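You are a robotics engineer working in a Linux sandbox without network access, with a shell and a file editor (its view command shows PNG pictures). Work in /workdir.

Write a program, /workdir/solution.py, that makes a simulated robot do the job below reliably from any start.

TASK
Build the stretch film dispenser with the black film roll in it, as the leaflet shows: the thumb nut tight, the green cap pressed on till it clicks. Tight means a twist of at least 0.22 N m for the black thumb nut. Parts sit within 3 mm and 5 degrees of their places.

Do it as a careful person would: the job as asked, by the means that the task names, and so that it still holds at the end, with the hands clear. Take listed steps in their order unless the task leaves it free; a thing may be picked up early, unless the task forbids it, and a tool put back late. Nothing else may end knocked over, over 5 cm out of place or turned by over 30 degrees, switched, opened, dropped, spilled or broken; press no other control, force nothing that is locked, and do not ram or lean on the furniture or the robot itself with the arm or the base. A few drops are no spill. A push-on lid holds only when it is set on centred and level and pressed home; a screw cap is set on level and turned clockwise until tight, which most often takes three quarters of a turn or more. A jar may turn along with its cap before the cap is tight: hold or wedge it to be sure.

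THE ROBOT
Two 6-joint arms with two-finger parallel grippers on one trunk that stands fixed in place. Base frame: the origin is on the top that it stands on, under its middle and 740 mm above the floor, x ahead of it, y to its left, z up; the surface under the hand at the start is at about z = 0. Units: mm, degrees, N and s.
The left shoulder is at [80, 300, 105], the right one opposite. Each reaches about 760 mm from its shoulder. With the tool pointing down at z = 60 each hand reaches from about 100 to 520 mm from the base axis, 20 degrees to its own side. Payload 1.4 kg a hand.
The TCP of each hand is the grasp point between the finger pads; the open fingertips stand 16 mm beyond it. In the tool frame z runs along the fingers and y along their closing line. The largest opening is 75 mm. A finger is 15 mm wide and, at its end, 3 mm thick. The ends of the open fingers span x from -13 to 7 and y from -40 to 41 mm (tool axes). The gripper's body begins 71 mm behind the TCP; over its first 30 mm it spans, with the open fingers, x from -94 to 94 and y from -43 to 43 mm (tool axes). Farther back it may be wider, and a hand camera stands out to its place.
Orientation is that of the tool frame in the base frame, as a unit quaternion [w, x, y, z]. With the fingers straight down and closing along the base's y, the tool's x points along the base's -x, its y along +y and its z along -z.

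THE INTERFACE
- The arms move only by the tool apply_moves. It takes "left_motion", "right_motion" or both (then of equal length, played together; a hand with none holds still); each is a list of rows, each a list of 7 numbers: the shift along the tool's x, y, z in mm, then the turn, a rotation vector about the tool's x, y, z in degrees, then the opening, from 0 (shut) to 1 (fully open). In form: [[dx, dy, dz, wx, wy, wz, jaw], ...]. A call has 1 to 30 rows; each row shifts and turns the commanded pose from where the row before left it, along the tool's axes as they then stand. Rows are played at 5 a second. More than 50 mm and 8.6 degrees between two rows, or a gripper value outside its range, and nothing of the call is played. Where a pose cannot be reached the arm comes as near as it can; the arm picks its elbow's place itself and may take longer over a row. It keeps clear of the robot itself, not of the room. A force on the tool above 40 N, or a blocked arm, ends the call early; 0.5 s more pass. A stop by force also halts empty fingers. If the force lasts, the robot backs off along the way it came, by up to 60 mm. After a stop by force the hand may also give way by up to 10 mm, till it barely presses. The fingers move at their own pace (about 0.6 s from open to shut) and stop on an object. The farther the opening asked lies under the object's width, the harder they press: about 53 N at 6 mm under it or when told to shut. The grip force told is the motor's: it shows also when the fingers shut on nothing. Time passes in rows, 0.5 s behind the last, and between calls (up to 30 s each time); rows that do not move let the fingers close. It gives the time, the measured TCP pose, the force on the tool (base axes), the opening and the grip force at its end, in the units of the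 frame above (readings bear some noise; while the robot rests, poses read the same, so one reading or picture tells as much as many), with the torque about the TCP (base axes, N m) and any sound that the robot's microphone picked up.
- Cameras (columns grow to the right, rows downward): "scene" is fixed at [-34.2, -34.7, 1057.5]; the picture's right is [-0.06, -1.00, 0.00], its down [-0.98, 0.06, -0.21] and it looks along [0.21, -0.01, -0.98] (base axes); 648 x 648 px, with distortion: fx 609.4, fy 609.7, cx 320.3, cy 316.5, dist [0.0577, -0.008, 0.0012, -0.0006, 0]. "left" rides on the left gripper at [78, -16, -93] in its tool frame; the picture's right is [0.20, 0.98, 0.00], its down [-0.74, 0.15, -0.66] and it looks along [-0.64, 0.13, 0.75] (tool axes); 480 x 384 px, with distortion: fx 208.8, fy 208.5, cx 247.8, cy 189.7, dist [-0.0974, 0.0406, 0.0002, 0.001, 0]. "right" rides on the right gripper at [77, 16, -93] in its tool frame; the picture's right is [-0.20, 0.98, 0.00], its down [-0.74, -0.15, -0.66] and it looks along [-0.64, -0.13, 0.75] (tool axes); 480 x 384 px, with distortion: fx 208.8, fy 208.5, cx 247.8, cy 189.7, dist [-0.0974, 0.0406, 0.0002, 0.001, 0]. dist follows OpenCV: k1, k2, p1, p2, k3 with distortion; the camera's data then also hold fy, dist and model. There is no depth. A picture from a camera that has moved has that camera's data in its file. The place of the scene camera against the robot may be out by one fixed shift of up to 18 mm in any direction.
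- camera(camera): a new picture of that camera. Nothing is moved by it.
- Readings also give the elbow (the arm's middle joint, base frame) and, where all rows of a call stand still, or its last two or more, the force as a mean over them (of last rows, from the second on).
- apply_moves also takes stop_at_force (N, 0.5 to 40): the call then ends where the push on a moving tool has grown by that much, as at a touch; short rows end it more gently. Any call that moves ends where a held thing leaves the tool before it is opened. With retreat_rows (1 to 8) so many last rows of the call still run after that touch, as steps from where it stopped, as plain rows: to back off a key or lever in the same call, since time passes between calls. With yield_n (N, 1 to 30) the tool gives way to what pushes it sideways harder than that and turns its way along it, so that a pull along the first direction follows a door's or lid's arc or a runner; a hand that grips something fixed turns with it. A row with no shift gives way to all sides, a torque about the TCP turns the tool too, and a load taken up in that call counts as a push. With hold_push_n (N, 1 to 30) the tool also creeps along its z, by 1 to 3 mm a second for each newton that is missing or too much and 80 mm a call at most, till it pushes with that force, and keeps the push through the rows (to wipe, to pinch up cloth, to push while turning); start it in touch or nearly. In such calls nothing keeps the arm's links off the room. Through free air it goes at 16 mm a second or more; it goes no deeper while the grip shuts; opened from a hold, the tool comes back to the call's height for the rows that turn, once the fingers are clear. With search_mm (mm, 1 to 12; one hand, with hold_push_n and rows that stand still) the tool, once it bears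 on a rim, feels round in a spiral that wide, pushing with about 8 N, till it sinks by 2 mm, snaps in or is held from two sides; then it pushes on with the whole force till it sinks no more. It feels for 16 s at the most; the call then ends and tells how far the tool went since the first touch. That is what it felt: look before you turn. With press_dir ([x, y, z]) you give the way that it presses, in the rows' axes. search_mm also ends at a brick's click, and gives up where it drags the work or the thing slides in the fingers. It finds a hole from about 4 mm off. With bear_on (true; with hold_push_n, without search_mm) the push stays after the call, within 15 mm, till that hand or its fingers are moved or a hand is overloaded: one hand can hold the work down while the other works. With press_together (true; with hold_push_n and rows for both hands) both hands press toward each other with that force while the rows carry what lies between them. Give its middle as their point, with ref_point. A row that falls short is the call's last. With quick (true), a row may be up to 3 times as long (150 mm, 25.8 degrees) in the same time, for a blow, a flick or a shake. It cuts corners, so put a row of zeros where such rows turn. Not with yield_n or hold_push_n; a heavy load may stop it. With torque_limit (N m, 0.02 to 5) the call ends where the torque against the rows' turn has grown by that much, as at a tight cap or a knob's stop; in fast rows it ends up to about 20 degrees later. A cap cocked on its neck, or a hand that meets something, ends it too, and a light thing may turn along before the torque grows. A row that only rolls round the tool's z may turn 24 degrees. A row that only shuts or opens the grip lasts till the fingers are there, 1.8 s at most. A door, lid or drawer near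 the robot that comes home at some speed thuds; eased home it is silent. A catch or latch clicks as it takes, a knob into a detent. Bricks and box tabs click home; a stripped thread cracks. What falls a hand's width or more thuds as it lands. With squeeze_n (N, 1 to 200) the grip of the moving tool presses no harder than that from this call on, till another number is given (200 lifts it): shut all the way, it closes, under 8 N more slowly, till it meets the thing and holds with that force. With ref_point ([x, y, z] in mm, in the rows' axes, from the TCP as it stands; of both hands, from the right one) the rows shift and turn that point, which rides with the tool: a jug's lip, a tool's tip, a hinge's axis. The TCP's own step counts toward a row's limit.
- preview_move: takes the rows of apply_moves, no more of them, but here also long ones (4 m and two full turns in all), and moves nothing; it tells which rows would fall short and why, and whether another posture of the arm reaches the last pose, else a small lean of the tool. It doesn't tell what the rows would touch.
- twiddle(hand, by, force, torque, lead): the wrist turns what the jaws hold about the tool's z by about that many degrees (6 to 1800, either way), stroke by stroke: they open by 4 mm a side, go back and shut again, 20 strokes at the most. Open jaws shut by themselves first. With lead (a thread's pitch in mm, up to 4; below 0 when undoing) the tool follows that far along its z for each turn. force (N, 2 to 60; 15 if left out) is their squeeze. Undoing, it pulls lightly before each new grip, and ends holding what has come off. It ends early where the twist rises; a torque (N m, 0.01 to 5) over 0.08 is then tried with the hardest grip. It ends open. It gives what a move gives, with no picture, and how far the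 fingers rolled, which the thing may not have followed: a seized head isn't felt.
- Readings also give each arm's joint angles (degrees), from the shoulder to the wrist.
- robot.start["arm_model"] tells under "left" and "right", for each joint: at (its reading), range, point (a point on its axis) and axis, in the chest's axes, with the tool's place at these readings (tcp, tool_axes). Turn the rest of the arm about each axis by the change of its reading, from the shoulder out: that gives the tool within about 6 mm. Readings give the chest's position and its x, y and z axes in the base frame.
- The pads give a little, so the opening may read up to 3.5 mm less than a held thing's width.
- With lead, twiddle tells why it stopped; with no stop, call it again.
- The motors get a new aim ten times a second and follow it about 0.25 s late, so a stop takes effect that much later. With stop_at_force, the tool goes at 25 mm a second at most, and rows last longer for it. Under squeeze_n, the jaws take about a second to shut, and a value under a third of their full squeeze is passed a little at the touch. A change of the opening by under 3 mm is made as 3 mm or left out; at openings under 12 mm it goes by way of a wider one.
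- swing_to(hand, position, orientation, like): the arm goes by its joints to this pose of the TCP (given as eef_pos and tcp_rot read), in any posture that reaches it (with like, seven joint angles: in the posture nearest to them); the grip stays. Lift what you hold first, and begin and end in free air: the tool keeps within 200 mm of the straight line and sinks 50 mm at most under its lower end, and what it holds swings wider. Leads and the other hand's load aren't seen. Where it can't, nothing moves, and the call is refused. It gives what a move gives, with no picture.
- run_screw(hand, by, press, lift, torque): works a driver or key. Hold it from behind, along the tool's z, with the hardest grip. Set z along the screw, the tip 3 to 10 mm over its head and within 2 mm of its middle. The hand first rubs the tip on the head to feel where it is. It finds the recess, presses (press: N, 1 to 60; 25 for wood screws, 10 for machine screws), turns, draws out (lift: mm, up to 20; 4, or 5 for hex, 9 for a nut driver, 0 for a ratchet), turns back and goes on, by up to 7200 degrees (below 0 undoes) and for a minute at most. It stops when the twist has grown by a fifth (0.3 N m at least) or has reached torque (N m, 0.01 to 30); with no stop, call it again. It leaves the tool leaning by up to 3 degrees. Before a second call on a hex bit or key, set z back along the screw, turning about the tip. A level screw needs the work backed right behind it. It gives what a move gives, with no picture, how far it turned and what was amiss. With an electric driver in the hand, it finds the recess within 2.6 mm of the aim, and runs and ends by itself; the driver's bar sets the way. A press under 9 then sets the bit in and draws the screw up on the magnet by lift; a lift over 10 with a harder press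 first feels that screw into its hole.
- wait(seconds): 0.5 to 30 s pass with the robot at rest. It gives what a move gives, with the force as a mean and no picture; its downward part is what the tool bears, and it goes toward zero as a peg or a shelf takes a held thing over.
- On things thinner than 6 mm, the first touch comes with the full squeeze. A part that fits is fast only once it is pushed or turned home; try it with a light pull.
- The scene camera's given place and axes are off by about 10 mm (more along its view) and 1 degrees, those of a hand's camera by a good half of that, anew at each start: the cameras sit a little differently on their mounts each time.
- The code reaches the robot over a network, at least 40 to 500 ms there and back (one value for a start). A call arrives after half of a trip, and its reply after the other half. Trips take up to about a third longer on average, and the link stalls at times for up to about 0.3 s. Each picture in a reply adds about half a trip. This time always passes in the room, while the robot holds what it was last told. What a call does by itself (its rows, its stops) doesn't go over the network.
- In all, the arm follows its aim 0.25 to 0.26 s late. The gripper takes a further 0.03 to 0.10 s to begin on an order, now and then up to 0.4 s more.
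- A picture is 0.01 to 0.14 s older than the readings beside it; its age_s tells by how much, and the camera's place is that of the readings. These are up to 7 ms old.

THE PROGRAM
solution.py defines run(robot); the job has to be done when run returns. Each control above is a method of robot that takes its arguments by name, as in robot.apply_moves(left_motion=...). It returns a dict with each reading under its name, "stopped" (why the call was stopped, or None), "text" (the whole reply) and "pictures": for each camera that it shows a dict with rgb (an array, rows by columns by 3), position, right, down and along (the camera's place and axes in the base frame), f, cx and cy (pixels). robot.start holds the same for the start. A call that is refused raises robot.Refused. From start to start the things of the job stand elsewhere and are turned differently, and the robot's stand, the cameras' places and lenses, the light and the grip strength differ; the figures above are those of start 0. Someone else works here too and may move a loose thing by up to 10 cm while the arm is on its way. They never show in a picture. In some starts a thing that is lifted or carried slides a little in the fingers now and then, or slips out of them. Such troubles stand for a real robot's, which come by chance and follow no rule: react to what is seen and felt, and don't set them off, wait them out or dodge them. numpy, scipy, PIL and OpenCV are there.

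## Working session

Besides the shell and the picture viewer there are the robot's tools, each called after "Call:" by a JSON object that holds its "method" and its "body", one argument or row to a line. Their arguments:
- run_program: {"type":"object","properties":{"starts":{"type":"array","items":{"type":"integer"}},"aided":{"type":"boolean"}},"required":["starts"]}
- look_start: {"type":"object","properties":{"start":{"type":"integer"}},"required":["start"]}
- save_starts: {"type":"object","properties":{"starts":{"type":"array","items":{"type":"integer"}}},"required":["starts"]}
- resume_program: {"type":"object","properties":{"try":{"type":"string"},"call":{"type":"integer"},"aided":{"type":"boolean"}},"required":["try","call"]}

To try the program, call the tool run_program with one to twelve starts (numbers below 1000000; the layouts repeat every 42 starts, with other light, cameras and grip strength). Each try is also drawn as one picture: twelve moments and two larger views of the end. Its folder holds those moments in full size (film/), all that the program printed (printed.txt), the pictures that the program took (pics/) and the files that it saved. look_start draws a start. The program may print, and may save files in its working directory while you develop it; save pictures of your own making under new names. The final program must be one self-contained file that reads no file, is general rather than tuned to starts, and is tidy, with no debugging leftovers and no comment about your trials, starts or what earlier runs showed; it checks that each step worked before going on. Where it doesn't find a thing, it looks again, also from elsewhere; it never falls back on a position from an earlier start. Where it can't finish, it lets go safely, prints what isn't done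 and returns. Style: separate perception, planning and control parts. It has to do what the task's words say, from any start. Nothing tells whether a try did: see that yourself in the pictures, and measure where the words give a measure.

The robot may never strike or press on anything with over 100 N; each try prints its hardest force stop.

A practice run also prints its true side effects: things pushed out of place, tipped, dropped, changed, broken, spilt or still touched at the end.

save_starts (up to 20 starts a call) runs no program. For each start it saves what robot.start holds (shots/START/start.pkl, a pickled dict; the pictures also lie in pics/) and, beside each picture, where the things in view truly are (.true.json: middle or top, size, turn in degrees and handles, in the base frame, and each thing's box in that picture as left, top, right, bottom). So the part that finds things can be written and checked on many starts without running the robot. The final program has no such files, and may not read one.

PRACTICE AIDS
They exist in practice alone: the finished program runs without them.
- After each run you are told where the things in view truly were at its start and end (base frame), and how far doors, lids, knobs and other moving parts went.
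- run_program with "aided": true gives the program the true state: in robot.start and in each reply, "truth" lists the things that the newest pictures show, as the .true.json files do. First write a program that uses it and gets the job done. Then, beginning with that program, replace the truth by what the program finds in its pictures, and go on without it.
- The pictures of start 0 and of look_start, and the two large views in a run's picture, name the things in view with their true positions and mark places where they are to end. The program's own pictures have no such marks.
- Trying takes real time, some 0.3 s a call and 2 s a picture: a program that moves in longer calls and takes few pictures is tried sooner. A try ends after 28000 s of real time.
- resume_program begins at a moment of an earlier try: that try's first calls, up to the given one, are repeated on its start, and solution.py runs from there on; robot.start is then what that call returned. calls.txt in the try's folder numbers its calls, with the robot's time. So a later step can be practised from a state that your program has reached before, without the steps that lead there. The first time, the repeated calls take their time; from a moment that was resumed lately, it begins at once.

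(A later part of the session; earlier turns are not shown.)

Call:
{"method": "run_program", "body": {
  "starts": [3,4],
  "aided": true
}}

```text
start 3: the program ran to its end; ended at 1240 s after 868 calls; force stops 0; side effects: none; picture: runs/039_start3/film.png
truly, at the start (base frame, mm): cork brake disc middle [317.0, 259.0, 5.0], turned -52.0 degrees; yellow core plug middle [129.0, 116.0, 14.0], turned -8.0 degrees; black film roll middle [461.0, 161.0, 53.0], turned -67.0 degrees; red core plug middle [456.0, -15.0, 18.0], turned 126.0 degrees; white guide roller middle [388.0, -195.0, 69.0], turned -90.0 degrees; bridge bar middle [330.0, -148.0, 23.0], turned -90.0 degrees; brass collar middle [252.0, -278.0, 6.0], turned 23.0 degrees; black thumb nut middle [442.0, -278.0, 10.0], turned 37.0 degrees; green end cap middle [486.0, -120.0, 9.0], turned 162.0 degrees; amber shade middle [395.0, 340.0, 43.0], turned 90.0 degrees; amber shade middle [445.0, 420.0, 43.0], turned 90.0 degrees; amber shade middle [345.0, 420.0, 43.0], turned 90.0 degrees; silver knob middle [280.0, 350.0, 9.0], turned 90.0 degrees; silver knob middle [260.0, 420.0, 9.0], turned 90.0 degrees; brass sleeve middle [435.0, 535.0, 15.0], turned 90.0 degrees; dispenser base middle [305.0, 65.0, 98.0], turned -90.0 degrees
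truly, at the end (base frame, mm): cork brake disc middle [305.0, 107.0, 23.0], turned -167.0 degrees; yellow core plug middle [305.0, 108.0, 42.0], turned -19.0 degrees; black film roll middle [305.0, 108.0, 90.0], turned -92.0 degrees; red core plug middle [305.0, 108.0, 143.0], turned 172.0 degrees; white guide roller middle [305.0, 23.0, 99.0], turned -54.0 degrees; bridge bar middle [305.0, 65.0, 166.0], turned -90.0 degrees; brass collar middle [305.0, 107.0, 177.0], turned 128.0 degrees; black thumb nut middle [305.0, 108.0, 193.0], turned 60.0 degrees; green end cap middle [175.0, 6.0, 9.0], turned 147.0 degrees; amber shade middle [345.0, 420.0, 43.0], turned 90.0 degrees; amber shade middle [395.0, 340.0, 43.0], turned 90.0 degrees; silver knob middle [280.0, 350.0, 9.0], turned 90.0 degrees; silver knob middle [260.0, 420.0, 9.0], turned 90.0 degrees; amber shade middle [445.0, 420.0, 43.0], turned 90.0 degrees; blue plug middle [367.0, -545.0, 7.0], turned -90.0 degrees; brass sleeve middle [435.0, 535.0, 15.0], turned 90.0 degrees
Setback: the left hand did not get where it was sent
Setback: the green end cap does not stay in its place
Not done: green end cap
real 668 cpu 170 robot 1240

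start 4: the program ran to its end; ended at 1242 s after 801 calls; force stops 0; side effects: none; picture: runs/039_start4/film.png
truly, at the start (base frame, mm): cork brake disc middle [201.0, 189.0, 5.0], turned -70.0 degrees; yellow core plug middle [416.0, 53.0, 14.0], turned -87.0 degrees; black film roll middle [480.0, 248.0, 53.0], turned -152.0 degrees; red core plug middle [489.0, -220.0, 18.0], turned -94.0 degrees; white guide roller middle [388.0, -245.0, 69.0], turned -90.0 degrees; bridge bar middle [327.0, -193.0, 23.0], turned -87.0 degrees; brass collar middle [408.0, -24.0, 6.0], turned -57.0 degrees; black thumb nut middle [184.0, 26.0, 10.0], turned -45.0 degrees; green end cap middle [494.0, -6.0, 9.0], turned -43.0 degrees; amber shade middle [395.0, 290.0, 43.0], turned 90.0 degrees; amber shade middle [445.0, 370.0, 43.0], turned 90.0 degrees; amber shade middle [345.0, 370.0, 43.0], turned 90.0 degrees; silver knob middle [280.0, 300.0, 9.0], turned 90.0 degrees; silver knob middle [260.0, 370.0, 9.0], turned 90.0 degrees; brass sleeve middle [435.0, 485.0, 15.0], turned 90.0 degrees; brass sleeve middle [435.0, 570.0, 15.0], turned 90.0 degrees
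truly, at the end (base frame, mm): cork brake disc middle [305.0, 57.0, 23.0], turned -124.0 degrees; yellow core plug middle [305.0, 57.0, 42.0], turned -53.0 degrees; black film roll middle [306.0, 57.0, 90.0], turned 108.0 degrees; red core plug middle [305.0, 58.0, 143.0], turned -89.0 degrees; white guide roller middle [305.0, -27.0, 99.0], turned -55.0 degrees; bridge bar middle [305.0, 15.0, 166.0], turned -90.0 degrees; brass collar middle [306.0, 58.0, 177.0], turned -72.0 degrees; black thumb nut middle [305.0, 58.0, 193.0], turned -32.0 degrees; green end cap middle [183.0, 75.0, 9.0], turned 100.0 degrees; amber shade middle [345.0, 370.0, 43.0], turned 90.0 degrees; silver knob middle [260.0, 370.0, 9.0], turned 90.0 degrees; silver knob middle [280.0, 300.0, 9.0], turned 90.0 degrees; amber shade middle [395.0, 290.0, 43.0], turned 90.0 degrees; amber shade middle [445.0, 370.0, 43.0], turned 90.0 degrees; table lamp base middle [310.0, 570.0, 41.0], turned -90.0 degrees; brass sleeve middle [435.0, 485.0, 15.0], turned 90.0 degrees
Setback: no way to take the green end cap
Setback: the green end cap is not to be seen in the hand
Not done: green end cap
real 637 cpu 143 robot 1242
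```

Call:
{"method": "run_program", "body": {
  "starts": [5,6],
  "aided": true
}}

```text
start 5: the program crashed; ended at 1550 s after 1021 calls; force stops 0; side effects: film bridge is still touched; picture: runs/040_start5/film.png
truly, at the start (base frame, mm): cork brake disc middle [438.0, 61.0, 5.0], turned 163.0 degrees; yellow core plug middle [160.0, 84.0, 14.0], turned -146.0 degrees; black film roll middle [342.0, 184.0, 53.0], turned 151.0 degrees; red core plug middle [463.0, 151.0, 18.0], turned -92.0 degrees; white guide roller middle [388.0, -245.0, 69.0], turned -90.0 degrees; bridge bar middle [330.0, -200.0, 23.0], turned -90.0 degrees; brass collar middle [272.0, -383.0, 6.0], turned -94.0 degrees; black thumb nut middle [487.0, -131.0, 10.0], turned 60.0 degrees; amber shade middle [395.0, 290.0, 43.0], turned 90.0 degrees; amber shade middle [445.0, 370.0, 43.0], turned 90.0 degrees; amber shade middle [345.0, 370.0, 43.0], turned 90.0 degrees; silver knob middle [280.0, 300.0, 9.0], turned 90.0 degrees; silver knob middle [260.0, 370.0, 9.0], turned 90.0 degrees; brass sleeve middle [435.0, 485.0, 15.0], turned 90.0 degrees; brass sleeve middle [435.0, 570.0, 15.0], turned 90.0 degrees; table lamp base middle [310.0, 570.0, 41.0], turned -90.0 degrees
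truly, at the end (base frame, mm): cork brake disc middle [305.0, 58.0, 23.0], turned -173.0 degrees; yellow core plug middle [306.0, 57.0, 42.0], turned -163.0 degrees; black film roll middle [306.0, 57.0, 90.0], turned 140.0 degrees; red core plug middle [306.0, 57.0, 143.0], turned -116.0 degrees; white guide roller middle [305.0, -27.0, 99.0], turned -56.0 degrees; bridge bar middle [305.0, 14.0, 166.0], turned -91.0 degrees; brass collar middle [305.0, 58.0, 177.0], turned 9.0 degrees; black thumb nut middle [305.0, 58.0, 193.0], turned 80.0 degrees; green end cap middle [293.0, -33.0, 180.0], turned 26.0 degrees; dispenser base middle [305.0, 15.0, 98.0], turned -90.0 degrees; leaflet middle [643.0, 52.0, 133.0], turned -89.0 degrees; amber shade middle [395.0, 290.0, 43.0], turned 90.0 degrees; amber shade middle [345.0, 370.0, 43.0], turned 90.0 degrees
Setback: the green end cap is not on its seat
Setback: the green end cap does not go on
Not done: green end cap
Traceback (most recent call last):
  File "solution.py", line 2067, in free_hands
    self.rise(self.load.side)
    ~~~~~~~~~^^^^^^^^^^^^^^^^
  File "solution.py", line 1733, in rise
    self.rig.go(side, *self.planner.column(side, self.rig.tool(side), self.ceiling(side)), stride=20)
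    ~~~~~~~~~~~^^^^^^^^^^^^^^^^^^^^^^^^^^^^^^^^^^^^^^^^^^^^^^^^^^^^^^^^^^^^^^^^^^^^^^^^^^^^^^^^^^^^^^
  File "solution.py", line 1658, in go
    raise Setback(f"the {side} hand did not get where it was sent")
<run_path>.Setback: the right hand did not get where it was sent

During handling of the above exception, another exception occurred:

Traceback (most recent call last):
  File "solution.py", line 2193, in run
    try: _run(_Robot(robot))
         ~~~~^^^^^^^^^^^^^^^
  File "solution.py", line 2117, in run
    builder.free_hands()
    ~~~~~~~~~~~~~~~~~~^^
  File "solution.py", line 2072, in free_hands
    self.release()
    ~~~~~~~~~~~~^^
  File "solution.py", line 1845, in release
    self.rise(side)
    ~~~~~~~~~^^^^^^
  File "solution.py", line 1733, in rise
    self.rig.go(side, *self.planner.column(side, self.rig.tool(side), self.ceiling(side)), stride=20)
    ~~~~~~~~~~~^^^^^^^^^^^^^^^^^^^^^^^^^^^^^^^^^^^^^^^^^^^^^^^^^^^^^^^^^^^^^^^^^^^^^^^^^^^^^^^^^^^^^^
  File "solution.py", line 1658, in go
    raise Setback(f"the {side} hand did not get where it was sent")
<run_path>.Setback: the right hand did not get where it was sent

start 6: the program ran to its end; ended at 1149 s after 784 calls; force stops 0; side effects: none; picture: runs/040_start6/film.png
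truly, at the start (base frame, mm): cork brake disc middle [186.0, -132.0, 5.0], turned 145.0 degrees; yellow core plug middle [407.0, 132.0, 14.0], turned -66.0 degrees; black film roll middle [472.0, -35.0, 53.0], turned 63.0 degrees; red core plug middle [445.0, -153.0, 18.0], turned -52.0 degrees; white guide roller middle [388.0, -296.0, 69.0], turned -90.0 degrees; bridge bar middle [330.0, -250.0, 23.0], turned -90.0 degrees; brass collar middle [401.0, -30.0, 6.0], turned -174.0 degrees; black thumb nut middle [269.0, -298.0, 18.0], turned 165.0 degrees; green end cap middle [519.0, -309.0, 9.0], turned 64.0 degrees; amber shade middle [445.0, 320.0, 43.0], turned 90.0 degrees; amber shade middle [395.0, 240.0, 43.0], turned 90.0 degrees; amber shade middle [345.0, 320.0, 43.0], turned 90.0 degrees; silver knob middle [280.0, 250.0, 9.0], turned 90.0 degrees; silver knob middle [260.0, 320.0, 9.0], turned 90.0 degrees; brass sleeve middle [435.0, 435.0, 15.0], turned 90.0 degrees; brass sleeve middle [435.0, 520.0, 15.0], turned 90.0 degrees
truly, at the end (base frame, mm): cork brake disc middle [305.0, 8.0, 23.0], turned 169.0 degrees; yellow core plug middle [306.0, 8.0, 42.0], turned 179.0 degrees; black film roll middle [306.0, 8.0, 90.0], turned 77.0 degrees; red core plug middle [306.0, 8.0, 143.0], turned -18.0 degrees; white guide roller middle [304.0, -77.0, 99.0], turned -42.0 degrees; bridge bar middle [306.0, -34.0, 166.0], turned -90.0 degrees; brass collar middle [305.0, 7.0, 177.0], turned 117.0 degrees; black thumb nut middle [305.0, 8.0, 193.0], turned -159.0 degrees; green end cap middle [305.0, -77.0, 180.0], turned 102.0 degrees; amber shade middle [345.0, 320.0, 43.0], turned 90.0 degrees; silver knob middle [260.0, 320.0, 9.0], turned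 90.0 degrees; silver knob middle [280.0, 250.0, 9.0], turned 90.0 degrees; amber shade middle [445.0, 320.0, 43.0], turned 90.0 degrees; amber shade middle [395.0, 240.0, 43.0], turned 90.0 degrees; table lamp base middle [310.0, 520.0, 41.0], turned -90.0 degrees; brass sleeve middle [435.0, 435.0, 15.0], turned 90.0 degrees
The dispenser is built.
real 544 cpu 94 robot 1148
```

```bash
cd /workdir && ls && wc -l src/* hooks.py && ls runs | tail -20 && cat lg
```

```text
__pycache__
a1.py
a2.py
a3.py
a4.py
a5.py
a6.py
a7.py
a8.py
bound.pkl
build.py
bundle.py
cal0.pkl
cal_a.pkl
cal_b.pkl
cal_boot.pkl
cal_c.pkl
cal_d.pkl
cal_e.pkl
cal_f.pkl
colours.pkl
dbg.py
dev.py
dims.py
ed.py
hooks.py
keep
lg
lib.py
mont.py
pics
runs
shots
solution.py
src
src_old
st2.py
start0
stats.py
t.py
t1.py
t2.py
t3.py
t4.py
t5.py
t6.py
t7.py
t8.py
t9.py
u1.py
u2.py
u3.py
v
vis.py
w1.py
w2.py
w3.py
w4.py
w5.py
xp.py
      0 src/__pycache__
    191 src/s0_geometry.py
    336 src/s1_models.py
    219 src/s2_vision.py
    243 src/s3_calibration.py
    293 src/s4_search.py
    280 src/s5_planning.py
    120 src/s6_control.py
    435 src/s7_job.py
     77 hooks.py
   2194 totalwc: src/__pycache__: Is a directory
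```

```bash
cd /workdir && cat src/s7*
```

```text
from s6_control import *  # BUILD: drop

# ======================================================================================
# The job
# ======================================================================================

# A part in a hand, with its pose in the tool's frame.
Load = namedtuple("Load", "part side held")


class Handler:
    """Skills that join perception, planning and control: to look, to travel, to take and to set down."""

    STATIONS = (35, 250, -90), (60, 320, -90), (45, 270, 0), (25, 260, 65)
    SPARE_STATIONS = (-10, 300, -30), (75, 330, -40), (65, 220, 50), (10, 330, 20)
    PARK = -20, 230, 80

    def __init__(self, robot):
        self.rig = Rig(robot)
        self.bench = Bench(self.rig.calibration)
        self.planner = Planner(self.rig.chains, self.bench, self.allowed)
        self.load = None
        self.surveys = 0
        for side in SIDES:
            view = View(side, robot.start["pictures"][side], self.rig.stance)
            self.rig.calibration.adopt(self.rig.calibration.fit(view, fingers=True).search())

    def look(self, name, shade=1.2):
        view = self.rig.picture(name)
        view.mat, view.shade = self.bench.mats.get(name), shade
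        return view

    def carried(self):
        return Placed(self.load.part.body, self.rig.tool(self.load.side) @ self.load.held)

    def loaded(self, side):
        return self.load is not None and self.load.side == side

    def check_grip(self):
        if abs(self.rig.gap(self.load.side) - self.load.part.width + 1.5) > 4.5:
            raise Setback(f"the {self.load.part.name} is not in the fingers")

    def ceiling(self, side):
        """The height of the tool from which it, and what it holds, clears the rods."""
        if not self.loaded(side):
            return CRUISE + 20
        return CRUISE + np.linalg.norm(self.load.held[:3, 3]) + 5

    def rise(self, side):
        if self.rig.tool(side)[2, 3] < self.ceiling(side) - 8:
            self.rig.go(side, *self.planner.column(side, self.rig.tool(side), self.ceiling(side)), stride=20)

    def descent(self, side, goal):
        return self.planner.column(side, goal, self.ceiling(side))[::-1] + [goal]

    def allowed(self, side, goal):
        ascent = self.planner.column(side, self.rig.tool(side), self.ceiling(side))[-1:]
        top, *descent = self.descent(side, raised(goal, -2))
        return self.rig.allows(side, ascent + self.planner.crossing(side, ascent[0], top) + descent)

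    def travel(self, side, goal):
        """Goes up, across, and down to a pose."""
        self.rise(side)
        top, *descent = self.descent(side, goal)
        self.rig.go(side, *self.planner.crossing(side, self.rig.tool(side), top))
        if self.rig.miss(side, goal) > 5:
            self.rig.go(side, *descent, stride=20)

    def park(self, side):
        goal = self.planner.station(side, *self.PARK)
        if self.rig.miss(side, goal) > 15:
            self.travel(side, goal)

    def park_both(self):
        for side in SIDES:
            self.rise(side)
        for side in sorted(SIDES, key=lambda side: abs(self.rig.tool(side)[1, 3]), reverse=True):
            self.park(side)

    def survey(self):
        """Looks over the bench with all cameras, each time from other places. Finds the fixtures; gives the pictures."""
        stations = (self.STATIONS, self.SPARE_STATIONS + self.STATIONS[::2])[self.surveys % 2]
        self.surveys += 1
        self.park_both()
        views = []
        for side in SIDES:
            self.rig.set_gap(side, FULL_GAP)
            for station in (*stations, self.PARK):
                self.travel(side, self.planner.station(side, *station))
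                views.append(self.look(side, shade=0))
        views.append(self.look("scene", shade=0))
        if not self.bench.mats:
            self.bench.learn_mat(views)
        if not self.bench.find_fixtures(views):
            raise Setback("the dispenser base is not to be seen")
        return views

    def examine(self, side, part, doubt):
        """Looks closely at a loose part, and tells how far it is from where it was thought to be."""
        guess = self.bench.loose[part]
        thing = self.bench.examine(self.look(side), part, guess, doubt)
        if thing is None:
            raise Setback(f"the {part.name} is not where it was")
        return np.linalg.norm(thing.middle - guess.middle) + 0.3 * angle_between(thing.axis, guess.axis)

    def plan_fetch(self, part):
        if part not in self.bench.loose:
            raise Setback(f"the {part.name} is not to be seen")
        grasp, spots = self.planner.fetching(part, self.bench.loose[part])
        if grasp.cost > 2 * Planner.TOUCH:
            raise Setback(f"no way to take the {part.name}")
        return grasp, spots

    def reach_for(self, part):
        """Brings open fingers around a part, looking on the way. Gives the grasp and the spots of its plan."""
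        rig, bench, hovering = self.rig, self.bench, None
        self.park_both()
        for _ in range(5):
            grasp, spots = self.plan_fetch(part)
            side, planned = grasp.side, bench.loose[part]
            hover = self.planner.above(side, grasp.frame, max(part.body.height - part.hold, 15) + 50)
            if hovering == side and angle_between(hover[:3, 0], rig.tool(side)[:3, 0]) < 20 and rig.miss(side, hover) < 25:
                rig.go(side, hover)
            else:
                self.park(other_side(side))
                rig.set_gap(side, FULL_GAP)
                self.travel(side, hover)
            moved, first, hovering = self.examine(side, part, 10), hovering is None, side
            if first or moved > 8:
                continue
            rig.set_gap(side, grasp.gap)
            goal = shifted(grasp.frame, bench.loose[part].middle - planned.middle)
            near = self.planner.above(side, goal, 20)
            rig.settle(side, shifted(hover, goal[:3, 3] - grasp.frame[:3, 3]), tolerance=2)
            rig.go(side, near, stride=12)
            if self.examine(side, part, 3) > 6:
                rig.go(side, hover, stride=12)
                continue
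            goal = self.planner.following(grasp, part, planned, bench.loose[part])
            rig.settle(side, self.planner.above(side, goal, 14), tolerance=1.5)
            rig.go(side, goal, stride=6)
            rig.settle(side, goal, tries=3)
            return grasp, spots
        raise Setback(f"the {part.name} does not stay in its place")

    def take(self, part):
        """Takes a part up. Gives the spots where it has to be set down for another grasp, if it has to."""
        grasp, spots = self.reach_for(part)
        side, thing = grasp.side, self.bench.loose.pop(part)
        self.rig.set_gap(side, 0)
        self.load = Load(part, side, grasp.held)
        self.check_grip()
        clear = shifted(self.rig.tool(side), self.planner.drag(thing))
        self.rig.go(side, raised(clear, 1), self.planner.above(side, clear, 25), stride=6)
        self.check_grip()
        self.rise(side)
        return spots

    def release(self):
        part, side, _ = self.load
        self.load = None
        self.rig.set_gap(side, release_gap(part))
        self.rise(side)

    def set_down(self, spots):
        """Stands the held part on one of some spots."""
        part, side, held = self.load
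        _, goal = self.planner.setting_down(side, part, held, spots, self.planner.space(part), checked=True)
        if goal is None:
            raise Setback(f"no place to set the {part.name} down")
        self.travel(side, self.planner.above(side, goal, 20))
        self.rig.settle(side, self.planner.above(side, goal, 20), tolerance=2)
        self.rig.push(side, raised(goal, -3))
        self.rig.relax(side, raised(goal, -3))
        place = self.carried().middle
        self.release()
        self.bench.loose[part] = Placed(part.body, pose((*place[:2], self.bench.ground(place))))


class Builder(Handler):
    """The steps of the leaflet."""

    ATTEMPTS = 6
    PROBES = (0, 0), (0, 0), (1.8, 0), (-1.8, 0), (0, 1.8), (0, -1.8)
    TWIST = 0.45

    def __init__(self, robot):
        super().__init__(robot)
        self.eyes, self.tried = [], set()

    def post_observer(self, side, part, busy):
        """Sends the other hand to watch a hand that will go through some poses at a part's seat."""
        other = other_side(side)
        lookout = self.planner.lookout(other, carry(self.bench.base, part.seat), busy, release_gap(part), part)
        self.eyes = [side, "scene" if lookout is None else other]
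        if lookout is not None:
            self.rig.set_gap(other, FULL_GAP)
            self.travel(other, lookout)

    def follow_base(self, name):
        """Finds the base again with one camera, and tells how far it has moved."""
        before = self.bench.base
        if not self.bench.follow_base(self.look(name), [self.carried()] if self.load else []):
            raise Setback("the dispenser base is not where it was")
        return np.abs(carry(self.bench.base, BASE.hull) - carry(before, BASE.hull)).max()

    def bring_over(self):
        """Carries the held part to above its seat, with the other hand watching. Gives the way to put it on."""
        part, side, held = self.load
        for _ in range(3):
            way = self.planner.mounting(side, part, held, self.planner.space(part))
            if way.cost > 2 * Planner.TOUCH:
                raise Setback(f"no way to put the {part.name} on")
            busy = [self.planner.over_seat(part, held, way.yaw, height)
                    for height in (CRUISE - 6, part.entries[0], way.release)]
            self.park(other_side(side))
            self.travel(side, busy[0])
            self.post_observer(side, part, busy)
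            if self.follow_base(self.eyes[1]) < 15:
                return way
        raise Setback("the dispenser base does not stay in its place")

    def gauge(self, slide):
        """Measures how the part lies in the hand, against the base."""
        self.check_grip()
        part, side, _ = self.load
        views = [self.look(name) for name in self.eyes]
        for doubts in ((1.5, 1.5, slide), (6, 6, 10)):
            guess = self.carried().doubted(doubts, np.array((1, 1, part.angular)) * doubts[2])
            thing = self.bench.measure(views, part, guess)
            if thing:
                self.load = Load(part, side, inverse(self.rig.tool(side)) @ thing.frame)
                return
        raise Setback(f"the {part.name} is not to be seen in the hand")

    def aim(self, yaw, height):
        return self.planner.over_seat(self.load.part, self.load.held, yaw, height)

    def foot(self):
        return self.carried().position[2]

    def align(self, yaw, height, probe):
        """Holds the part exactly over its seat, or beside it by a probe's shift, and gives the tool's pose."""
        side = self.load.side
        for _ in range(4):
            self.gauge(1.5)
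            goal = shifted(self.aim(yaw, height), (*probe, 0))
            miss = self.rig.miss(side, goal)
            self.rig.settle(side, goal, self.load.held[:3, 3], tolerance=0.5, tries=7)
            if miss < 2.5:
                break
        return goal

    def thread(self, yaw, entry):
        """Gets the held part's hole over what ends at a height."""
        part, side, _ = self.load
        for probe in self.PROBES:
            aim = hover = self.align(yaw, entry + 6, probe)
            for depth in (15, 22):
                self.rig.push(side, raised(hover, -depth), stride=3, start=aim)
                aim = raised(hover, -depth)
                if self.foot() < entry - 2.5:
                    self.rig.relax(side, aim)
                    return
            self.rig.push(side, raised(hover, 2), start=aim)
        raise Setback(f"the {part.name} does not go on")

    def lower(self, yaw, height):
        """Lowers the held part in steps, to a height or till it stops."""
        side = self.load.side
        while self.foot() > height + 1:
            before = self.foot()
            goal = self.aim(yaw, max(before - 22, height - 2))
            self.rig.push(side, goal)
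            if self.foot() > before - 3 or before - 22 < height:
                self.rig.relax(side, goal)
                break

    def put_on(self):
        part, side, _ = self.load
        self.tried.add(part)
        way = self.bring_over()
        self.gauge(3)
        self.rig.go(side, self.aim(way.yaw, part.entries[0] + 13), stride=10)
        self.rig.sounds.clear()
        for entry in part.entries:
            self.lower(way.yaw, entry + 14)
            self.thread(way.yaw, entry)
        self.lower(way.yaw, way.release)
        self.release()

    def seated(self, part, views):
        """Looks for a part on its seat, and notes it as mounted if it is there."""
        known = self.bench.mounted.pop(part, twist([*part.seat, 0, 0, 90]))
        guess = Placed(part.body, self.bench.base @ known).doubted((0.6, 0.6, 3), (0.7, 0.7, 8 * (part.body is NUT)))
        thing = self.bench.measure(views, part, guess)
        if thing and thing.support > Bench.PLAIN:
            frame = inverse(self.bench.base) @ thing.frame
            if frame[2, 3] < part.seat[2] + 3.5:
                self.bench.mounted[part] = twist([*part.seat[:2], frame[2, 3], 0, 0, bearing(frame[:, 0])])
        return part in self.bench.mounted

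    def check_seat(self, part, *cameras):
        self.rig.calibration.loosen(BASE, (1.5, 1.5, 0.7))
        if not self.seated(part, [self.look(name) for name in cameras]):
            raise Setback(f"the {part.name} is not on its seat")

    def mount(self, part):
        if part in self.bench.mounted:
            return
        for _ in range(4):
            spots = self.take(part)
            if spots is None:
                break
            self.set_down(spots)
        else:
            raise Setback(f"no grasp of the {part.name} leads to its seat")
        self.put_on()
        self.check_seat(part, *self.eyes)

    def grip_point(self, part):
        return carry(self.bench.base @ self.bench.mounted[part], part.hold * UP)

    def tighten(self, part):
        """Turns the nut stroke by stroke, till it is home and withstands the twist two times running."""
        rig, gap, stops = self.rig, release_gap(part) + 4, 0
        strokes = {side: self.planner.stroke(side, part, self.grip_point(part), gap) for side in SIDES}
        side = min(SIDES, key=lambda side: strokes[side][0])
        _, tilt, headings = strokes[side]
        if tilt is None:
            raise Setback(f"no room to turn the {part.name}")
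        self.park(other_side(side))
        rig.set_gap(side, gap)
        self.travel(side, raised(pinching(self.grip_point(part), headings[0], tilt), 25))
        self.check_seat(part, side)
        rig.settle(side, raised(pinching(self.grip_point(part), headings[0], tilt), 20), tolerance=1.5)
        for _ in range(int(3600 / (headings[0] - headings[-1]))):
            rig.settle(side, pinching(self.grip_point(part), headings[0], tilt))
            rig.set_gap(side, 0)
            if abs(rig.gap(side) - part.width + 1.5) > 4.5:
                raise Setback(f"the {part.name} is not in the fingers")
            start = rig.tool(side)
            point = carry(start, PAD)
            arc = [raised(turned_about(start, point, (heading - headings[0]) * UP), -1.5) for heading in headings]
            stop = rig.move(side, *arc, start=start, torque_limit=self.TWIST)
            stops = stops + 1 if stop and "torque" in stop else 0
            rig.set_gap(side, gap)
            reached = int(np.abs(wrapped(headings + 90 - bearing(rig.tool(side)[:, 1]))).argmin())
            rig.go(side, *[pinching(self.grip_point(part), heading, tilt) for heading in headings[reached::-1]])
            self.check_seat(part, side)
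            if stops >= 2 and self.bench.mounted[part][2, 3] < NUT_HOME + 3:
                self.rise(side)
                return
        raise Setback(f"the {part.name} does not get tight")

    def press(self, part):
        """Presses the cap with shut fingertips till it clicks."""
        if self.rig.heard("snap"):
            return
        rig, top = self.rig, carry(self.bench.base @ self.bench.mounted[part], CAP_HEIGHT * UP)
        side = min(SIDES, key=lambda side: self.planner.pressing(side, part, top)[0])
        self.park(other_side(side))
        rig.set_gap(side, 0)
        self.travel(side, raised(self.planner.pressing(side, part, top)[1], 20))
        self.check_seat(part, side)
        top = carry(self.bench.base @ self.bench.mounted[part], CAP_HEIGHT * UP)
        touch = self.planner.pressing(side, part, top)[1]
        aim = raised(touch, 6)
        rig.settle(side, aim, FINGERTIP.mean(0), tries=6)
        for depth in range(6, 73, 6):
            rig.push(side, raised(touch, -depth), stride=3, start=aim)
            aim = raised(touch, -depth)
            if rig.heard("snap") or rig.tool(side)[2, 3] < touch[2, 3] - 8:
                break
        rig.push(side, raised(touch, 20), stride=8, start=aim)
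        self.rise(side)
        if not rig.heard("snap"):
            raise Setback(f"the {part.name} has not clicked")

    def free_hands(self):
        """Sets down what is held, opens the fingers and parks both hands."""
        if self.load:
            try:
                self.check_grip()
                self.rise(self.load.side)
                self.park(other_side(self.load.side))
                self.set_down(self.planner.free_spots(self.load.part))
            except Setback:
                if self.load:
                    self.release()
        for side in SIDES:
            self.rig.set_gap(side, max(self.rig.opening[side], min(FULL_GAP, round(self.rig.gap(side) + 14))))
        self.park_both()

    def view_seat(self, side, part):
        lookout = self.planner.lookout(side, carry(self.bench.base, part.seat), [], 0, part)
        if lookout is not None:
            self.travel(side, lookout)
        view = self.look(side)
        self.park(side)
        return view

    def recover(self, part):
        """Frees the hands and finds out anew where everything is."""
        self.free_hands()
        views = self.survey()
        if part in self.tried:
            self.seated(part, [self.view_seat(side, part) for side in SIDES])
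        self.bench.find_parts(views)

    def attempt(self, part):
        """Does a part's step of the leaflet, recovering from setbacks, and tells whether that worked."""
        finish = {NUT: self.tighten, CAP: self.press}.get(part.body)
        for number in range(self.ATTEMPTS):
            try:
                if number or not self.surveys:
                    self.recover(part)
                self.mount(part)
                if finish:
                    finish(part)
                return True
            except Setback as setback:
                print(f"Setback: {setback}")
        return False


def run(robot):
    builder = Builder(robot)
    for number, part in enumerate(PARTS):
        if not builder.attempt(part):
            print("Not done:", ", ".join(part.name for part in PARTS[number:]))
            break
    else:
        print("The dispenser is built.")
    builder.free_hands()
```

```bash
cd /workdir && cat src/s5* src/s6*
```

```text
from s4_search import *  # BUILD: drop

# ======================================================================================
# Planning: hand poses and routes that keep clear of everything
# ======================================================================================

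FULL_GAP = 75
PAD = np.array([1.5, 0.0, 11.0])
FINGERTIP = np.array([(6.5, 0.0, 16.0), (-5.5, 0.0, 16.0)])
CRUISE = SPINDLE_TOP + 28

# A way to take a part: the tool's pose, its opening, and the part's pose in the tool's frame.
Grasp = namedtuple("Grasp", "cost side frame gap held")
# A way to put a part on: its heading on the base, and the height of its foot when it is let go.
Mounting = namedtuple("Mounting", "cost yaw release")


def other_side(side):
    return SIDES[1 - SIDES.index(side)]


def pinching(point, heading, tilt, at=PAD):
    """The tool's pose that has a point of the tool at a point of the room."""
    rotation = leaning(heading, tilt)
    return pose(point - rotation @ at, rotation)


def release_gap(part):
    return min(FULL_GAP, round(part.width + 14))


class Space:
    """What a hand has to keep clear of: things, clutter and spheres."""

    def __init__(self, things, clutter, spheres):
        self.things = [(thing.body, inverse(thing.frame), thing.middle,
                        np.linalg.norm(carry(thing.frame, thing.body.hull) - thing.middle, axis=1).max())
                       for thing in things]
        self.clutter = cKDTree(clutter) if len(clutter) else None
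        self.spheres = spheres

    def clearance(self, spheres, reach=40.0):
        """The least distance of some spheres from anything, as far as it is under reach."""
        centres, radii = spheres[:, :3], spheres[:, 3]
        least = min(reach, sphere_gap(spheres, self.spheres))
        for body, local, middle, size in self.things:
            near = np.linalg.norm(centres - middle, axis=1) < radii + size + reach
            if near.any():
                least = min(least, (body.distance(carry(local, centres[near])) - radii[near]).min())
        if self.clutter:
            distances = self.clutter.query(centres, distance_upper_bound=reach + radii.max())[0]
            least = min(least, (distances - radii).min() - 5)
        return least


def sphere_gap(some, others):
    return (cdist(some[:, :3], others[:, :3]) - some[:, 3:] - others[:, 3]).min()


class Planner:
    """Chooses poses by their risk, which is about 1 for a just sufficient margin and 7 for a touch."""

    TOUCH, DETOUR = 7.0, 2.0

    def __init__(self, chains, bench, allowed):
        """allowed(side, pose) tells whether the robot would let a hand come down to a pose."""
        self.chains, self.bench, self.allowed = chains, bench, allowed
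        self.stand = np.concatenate([MAST, *map(foot_beads, chains.values())])

    def arm_beads(self, side, frame, gap):
        links = link_beads(self.chains[side], self.chains[side].solve(frame))
        return np.concatenate([*links, *(carried_beads(frame, spheres) for spheres in hand_beads(side, gap))])

    def space(self, part=None, target=None, arms=()):
        """All that is on the bench but for one part, which may be given at a new pose."""
        things, clutter = self.bench.fixtures() + self.bench.others(part), self.bench.clutter
        if target:
            things, clutter = things + [target], clutter[target.aside(clutter) > 9]
        return Space(things, clutter, np.concatenate([self.stand, *arms]))

    def risk(self, side, frame, gap, space):
        chain = self.chains[side]
        joints = chain.solve(frame)
        room = chain.room(joints)
        if room < 2:
            return np.inf
        fingers, hand = (carried_beads(frame, spheres) for spheres in hand_beads(side, gap))
        upper, fore = link_beads(chain, joints)
        around = min(space.clearance(hand), sphere_gap(hand, upper), (hand[:, 2] - hand[:, 3]).min() + 2)
        margins = room / 3, space.clearance(fingers + (0, 0, 4, 0)) / 4, around / 9, space.clearance(fore) / 12
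        return np.exp(2 - 2 * np.maximum(margins, -2)).sum()

    def worst(self, side, frames, gap, space):
        worst = 0.0
        for frame in frames:
            worst = max(worst, self.risk(side, frame, gap, space))
            if worst == np.inf:
                break
        return worst

    def above(self, side, frame, rise):
        return self.chains[side].eased(raised(frame, rise))

    def column(self, side, frame, height):
        """Poses straight up from one to a height, leaned as the wrist needs it."""
        rise = max(height - frame[2, 3], 0)
        return [self.above(side, frame, step) for step in np.linspace(0, rise, int(rise / 35) + 2)[1:]]

    def crossing(self, side, start, goal):
        """Poses from one high pose to another, by even turns of the joints and never below both."""
        chain, lowest = self.chains[side], min(start[2, 3], goal[2, 3])
        first, last = chain.solve(start), chain.solve(goal)
        frames = [chain.forward(joints)[0] for joints in np.linspace(first, last, int(abs(last - first).max() / 14) + 2)]
        return [self.above(side, frame, max(lowest - frame[2, 3], 0)) for frame in frames[1:-1]] + [goal]

    def station(self, side, swing, radius, heading, height=250.0):
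        """A high pose to look from. Its angles count toward the other arm."""
        chain, sign = self.chains[side], 1 if side == "right" else -1
        position = chain.foot + radius * turn(sign * swing * UP)[:, 0] + height * UP
        return chain.eased(pose(position, leaning(sign * (swing + heading), 0)), 6)

    def holds(self, part, thing):
        """The tool's poses that could take a part, each with the part's pose the way up that it will have."""
        floor = carry(thing.frame, thing.body.hull)[:, 2].min() + 2
        for way in (thing, thing.flipped()) if part.reversible else (thing,):
            if way.lean < 15:
                headings = bearing(way.frame[:, 0]) + np.array((0, 180)) if part.oblong else range(0, 360, 15)
                tilts = part.tilt + np.array((0, 7, 14, -7, -14, -26, -40))
            else:
                headings, tilts = bearing(way.axis) + np.array((0, 180)), range(-30, 45, 6)
            for heading, tilt in product(headings, tilts):
                frame = pinching(carry(way.frame, part.hold * UP), heading, tilt)
                if angle_between(frame[:3, 2], -way.axis) < 80:
                    yield raised(frame, max(0, floor - carry(frame, FINGERTIP)[:, 2].min())), way

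    def grasps(self, part, thing, sides):
        """All ways to take a part, the cheapest first."""
        space, options = self.space(part, thing), []
        for (frame, way), side in product(self.holds(part, thing), sides):
            chain, held = self.chains[side], inverse(frame) @ way.frame
            tilt = np.degrees(np.arctan2(-held[0, 2], -held[2, 2]))
            effort = (0.02 * abs(tilt - part.tilt) + 0.002 * abs(chain.solve(frame)[5])
                      + 0.003 * max(np.linalg.norm(frame[:2, 3] - chain.foot[:2]) - 400, 0))
            for spare, extra in ((18, 0), (10, 0.3)):
                gap = min(FULL_GAP, round(part.width + spare))
                risk = self.risk(side, frame, gap, space)
                if risk < np.inf:
                    options.append(Grasp(effort + extra + risk, side, frame, gap, held))
                if not 0.5 < risk < np.inf:
                    break
        return sorted(options, key=lambda option: option.cost)

    def cheapest(self, options, space, onward):
        """The best of some grasps, counting the way up from each and the cost of what follows it."""
        best, known = Grasp(np.inf, *[None] * 4), {}
        for option in options:
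            if option.cost >= best.cost:
                break
            key = option.side, *np.round(option.held[:3, 2], 1)
            if key not in known:
                known[key] = onward(option)
            if option.cost + known[key] < best.cost:
                way_up = [self.above(option.side, option.frame, 15)] + self.column(option.side, option.frame, CRUISE)
                cost = option.cost + known[key] + 0.5 * self.worst(option.side, way_up, option.gap, space)
                if cost < best.cost and self.allowed(option.side, option.frame):
                    best = option._replace(cost=cost)
        return best

    def direct_grasp(self, part, thing, options):
        space = self.space(part)
        return self.cheapest(options, self.space(part, thing),
                             lambda grasp: self.mounting(grasp.side, part, grasp.held, space, thorough=False).cost)

    def fetching(self, part, thing, sides=SIDES):
        """The best grasp of a part, and None if it can go on from there, else spots where it is to be set down first."""
        options = self.grasps(part, thing, sides)
        direct = self.direct_grasp(part, thing, options)
        if direct.cost < self.DETOUR + 0.5:
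            return direct, None
        space, spots = self.space(part), self.free_spots(part)
        detour = self.cheapest(options, self.space(part, thing),
                               lambda grasp: self.setting_down(grasp.side, part, grasp.held, spots, space)[0])
        return (direct, None) if direct.cost <= detour.cost + self.DETOUR else (detour, spots)

    def following(self, grasp, part, planned, thing):
        """The tool's pose for a grasp that was planned on a slightly different pose of the part."""
        spin = wrapped(bearing(thing.frame[:, 0]) - bearing(planned.frame[:, 0]), 180) if part.oblong else 0
        return turned_about(shifted(grasp.frame, thing.middle - planned.middle), thing.middle, spin * UP)

    def drag(self, thing):
        """The shift that draws a part out from under those that may lean on it."""
        away = [unit((thing.middle - other.middle) * (1, 1, 0)) for other in self.bench.loose.values()
                if thing.aside(carry(other.frame, other.body.hull)).min() < 2 and other.body.height < 40]
        return 15 * unit(sum(away, np.zeros(3)))

    def free_spots(self, part, count=3):
        """A few roomy places on the mat from which a part can be taken and put on, each with the cost of that."""
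        space, spots = self.space(part), []
        places = [np.array((x, y, 0.0)) for x in range(130, 500, 20) for y in range(-300, 301, 20)]
        merits = [space.clearance(np.array([(*place[:2], 5, part.width / 2)]), 60)
                  - 0.15 * max(np.linalg.norm(place - chain.foot) for chain in self.chains.values())
                  - 0.5 * max(200 - np.linalg.norm(place), 0) for place in places]
        for place in (places[number] for number in np.argsort(merits)[::-1]):
            if len(spots) < count and all(np.linalg.norm(place - other) > 70 for _, other in spots):
                thing = Placed(part.body, pose(place))
                spots.append((self.direct_grasp(part, thing, self.grasps(part, thing, SIDES)).cost, place))
        return spots

    def setting_down(self, side, part, held, spots, space, checked=False):
        """The cost and the tool's pose for standing a held part on one of some spots, if need be a little leaned."""
        best, gap = (np.inf, None), release_gap(part)
        leans = (0,) if part.oblong else (0, -12, 12, -24, 24) if part.body.height < part.width else (0, -8, 8)
        tilt = np.degrees(np.arctan2(-held[0, 2], -held[2, 2]))
        for (onward, place), swing, lean in product(spots, range(-90, 91, 30), leans):
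            frame = pose(rotation=leaning(self.chains[side].radial(place) + swing, tilt + lean))
            part_hull = carry(frame @ held, part.body.hull)
            lowest = min(part_hull[:, 2].min(), carry(frame, FINGERTIP)[:, 2].min())
            frame = shifted(frame, place - (*part_hull[:, :2].mean(0), lowest - 1))
            cost = onward + 0.03 * abs(lean) + 0.002 * abs(swing)
            if cost < best[0]:
                cost += self.worst(side, [frame, *self.column(side, frame, CRUISE)], gap, space)
                if cost < best[0] and (not checked or self.allowed(side, frame)):
                    best = cost, frame
        return best

    def over_seat(self, part, held, yaw, height):
        """The tool's pose that holds a part upright over its seat, with its foot at a height."""
        yaw -= 0 if part.oblong else bearing(held[1])
        return self.bench.base @ twist([*part.seat[:2], height, 0, 0, yaw]) @ inverse(held)

    def mounting(self, side, part, held, space, thorough=True):
        """The best heading for putting a held part on, and how far down the hand can bring it."""
        best, gap, seat = Mounting(np.inf, None, None), release_gap(part), part.seat[2]
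        for yaw in (90, -90) if part.oblong else range(0, 360, 10 if thorough else 15):
            release = seat + part.drop
            heights = [CRUISE - 6, *np.linspace(part.entries[0], release, int((part.entries[0] - release) / 30) + 2)]
            frames = [self.over_seat(part, held, yaw, height) for height in heights]
            cost = self.worst(side, frames, gap, space) + 0.004 * abs(self.chains[side].solve(frames[1])[5])
            while thorough and cost < best.cost and release > seat:
                lower = max(release - 4, seat)
                if self.risk(side, self.over_seat(part, held, yaw, lower), gap, space) > cost + 1 + (lower - seat) / 40:
                    break
                release = lower
            best = min(best, Mounting(cost + 0.004 * thorough * (release - seat), yaw, release), key=lambda way: way.cost)
        return best

    def lookout(self, side, point, busy, gap, part):
        """A pose from which a free hand sees a point across the busy hand, which goes through some poses; or None."""
        space = self.space(part, arms=[self.arm_beads(other_side(side), frame, gap) + (0, 0, 0, 12) for frame in busy])
        facing = unit(sum((frame[:3, 0] for frame in busy), UP) * (1, 1, 0))
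        slant, options = 0.75 if part.width < 45 and not part.oblong else 0.35, []
        for swing, back, height in product(range(-60, 61, 15), (130, 160, 190, 230), (240, 270)):
            heading = self.chains[side].radial(point) + swing
            along = turn(heading * UP)[:, 0]
            frame = pose((*(point - back * along)[:2], height), leaning(heading, 42))
            cost = 3 * (along @ facing - slant) ** 2 + 0.003 * (back + height + abs(swing))
            options.append((cost + self.risk(side, frame, FULL_GAP, space), frame))
        cost, frame = min(options, key=lambda option: option[0])
        return frame if cost < self.TOUCH else None

    def stroke(self, side, part, point, gap):
        """The tilt and the headings, clockwise, of the longest safe turn of the hand about a point; with its cost."""
        space, best = self.space(part), (np.inf, None, None)
        for tilt in (28, 35):
            headings = self.chains[side].radial(point) + np.arange(66, -67, -6)
            risks = np.array([self.risk(side, pinching(point, heading, tilt), gap, space) for heading in headings])
            runs, count = ndimage.label(risks < 2)
            for run in range(1, count + 1):
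                chosen = runs == run
                best = min(best, (risks[chosen].mean() - 0.2 * chosen.sum(), tilt, headings[chosen]), key=lambda b: b[0])
        return best

    def pressing(self, side, part, point):
        """The best pose for pressing on a point from above with shut fingers; with its cost."""
        space, options = self.space(part), []
        for swing, tilt in product(range(-60, 61, 15), (20, 26)):
            frame = pinching(point, self.chains[side].radial(point) + swing, tilt, FINGERTIP.mean(0))
            cost = self.worst(side, [frame, raised(frame, 20)], 0, space) + 0.01 * abs(swing) + 0.05 * (tilt - 20)
            options.append((cost, frame))
        return min(options, key=lambda option: option[0])
from s5_planning import *  # BUILD: drop

# ======================================================================================
# Control: moving the hands to true poses
# ======================================================================================


class Setback(Exception):
    """A step did not go as planned."""


class Rig:
    """The robot, its latest readings and its calibration. All goals are true poses of a tool.

    Rows act on the commanded pose, which the soft arm trails. Rows that start from the measured pose therefore
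    take up that lag; while the hand bears on something they have to start from the last goal instead.
    """

    ROWS_PER_CALL = 30
    ASTRAY = 30.0

    def __init__(self, robot):
        self.robot = robot
        self.chains = {side: Chain(robot.start, side) for side in SIDES}
        self.calibration = Calibration(self.chains)
        self.opening = {side: FULL_GAP for side in SIDES}
        self.stance, self.sounds = {}, []
        self.take(robot.start)

    def take(self, reply):
        self.stance = {side: Stance(pose(reply[side + "_eef_pos"],
                                         Rotation.from_quat(np.roll(reply[side + "_tcp_rot"], -1)).as_matrix()),
                                    np.array(reply[side + "_joint angles"])[Chain.JOINTS],
                                    reply[side + "_finger_gap"]) for side in SIDES}
        self.sounds += [line for line in reply.get("text", "").splitlines() if line.startswith("heard")]

    def heard(self, sound):
        return any(sound in line for line in self.sounds)

    def tool(self, side):
        return self.calibration.tool(side, self.stance)

    def gap(self, side):
        return self.stance[side].gap

    def picture(self, name):
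        return View(name, self.robot.camera(camera=name)["pictures"][name], self.stance)

    def reading_for(self, side, goal):
        """What the tool's pose reads when it truly is at the goal."""
        return inverse(self.calibration.arm_error(side, self.chains[side].solve(goal))) @ goal

    def rows(self, side, goals, stride, start, swing=7.0):
        rows, last = [], self.stance[side].frame if start is None else self.reading_for(side, start)
        for goal in (self.reading_for(side, goal) for goal in goals):
            step = untwist(inverse(last) @ goal)
            count = int(np.ceil(max(np.linalg.norm(step[:3]) / stride, np.linalg.norm(step[3:]) / swing, 0.01)))
            frames = [between(last, goal, k / count) for k in range(count + 1)]
            rows += [untwist(inverse(a) @ b) for a, b in zip(frames, frames[1:])]
            last = goal
        return rows

    def allows(self, side, goals):
        """Whether the robot would go through some poses without meeting itself or an end of a joint."""
        frames = [self.stance[side].frame] + [self.reading_for(side, goal) for goal in goals]
        motion = [[*map(float, untwist(inverse(a) @ b)), 1.0] for a, b in zip(frames, frames[1:])]
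        try:
            return "fall short" not in self.robot.preview_move(**{side + "_motion": motion})["text"]
        except self.robot.Refused:
            return False

    def play(self, side, rows, **options):
        """Plays rows of shifts and turns, and tells why they were stopped, if they were."""
        for first in range(0, len(rows), self.ROWS_PER_CALL):
            motion = [[*map(float, row), self.opening[side] / FULL_GAP] for row in rows[first:first + self.ROWS_PER_CALL]]
            reply = self.robot.apply_moves(**{side + "_motion": motion}, **options)
            self.take(reply)
            if reply["stopped"]:
                return reply["stopped"]
        return None

    def move(self, side, *goals, stride=30.0, start=None, **options):
        return self.play(side, self.rows(side, goals, stride, start), **options)

    def push(self, side, *goals, stride=5.0, start=None):
        """A move that may end against something."""
        stop = self.move(side, *goals, stride=stride, start=start)
        if stop:
            raise Setback(stop)

    def go(self, side, *goals, stride=30.0):
        """A move through free air."""
        self.push(side, *goals, stride=stride)
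        if self.miss(side, goals[-1]) > self.ASTRAY:
            self.relax(side, goals[-1])
            raise Setback(f"the {side} hand did not get where it was sent")
        if self.miss(side, goals[-1]) > 5:
            self.push(side, goals[-1], stride=stride)

    def relax(self, side, goal):
        """Gives up a goal that the hand has not reached, so that it pushes no longer."""
        self.push(side, self.tool(side), stride=10, start=goal)

    def miss(self, side, goal):
        return np.linalg.norm(self.tool(side)[:3, 3] - goal[:3, 3])

    def settle(self, side, goal, point=PAD, tolerance=0.8, tries=4):
        """Corrects the tool's pose till a point of it is where the goal puts it."""
        for _ in range(tries):
            tool = self.tool(side)
            error = carry(goal, point) - carry(tool, point)
            askew = np.linalg.norm(untwist(inverse(tool) @ goal)[3:])
            if np.hypot(*error[:2]) < tolerance and abs(error[2]) < 1.2 and askew < 1.5:
                break
            self.push(side, goal, stride=10)

    def set_gap(self, side, gap):
        if gap != self.opening[side]:
            self.opening[side] = gap
            self.play(side, np.zeros((3, 6)))
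```

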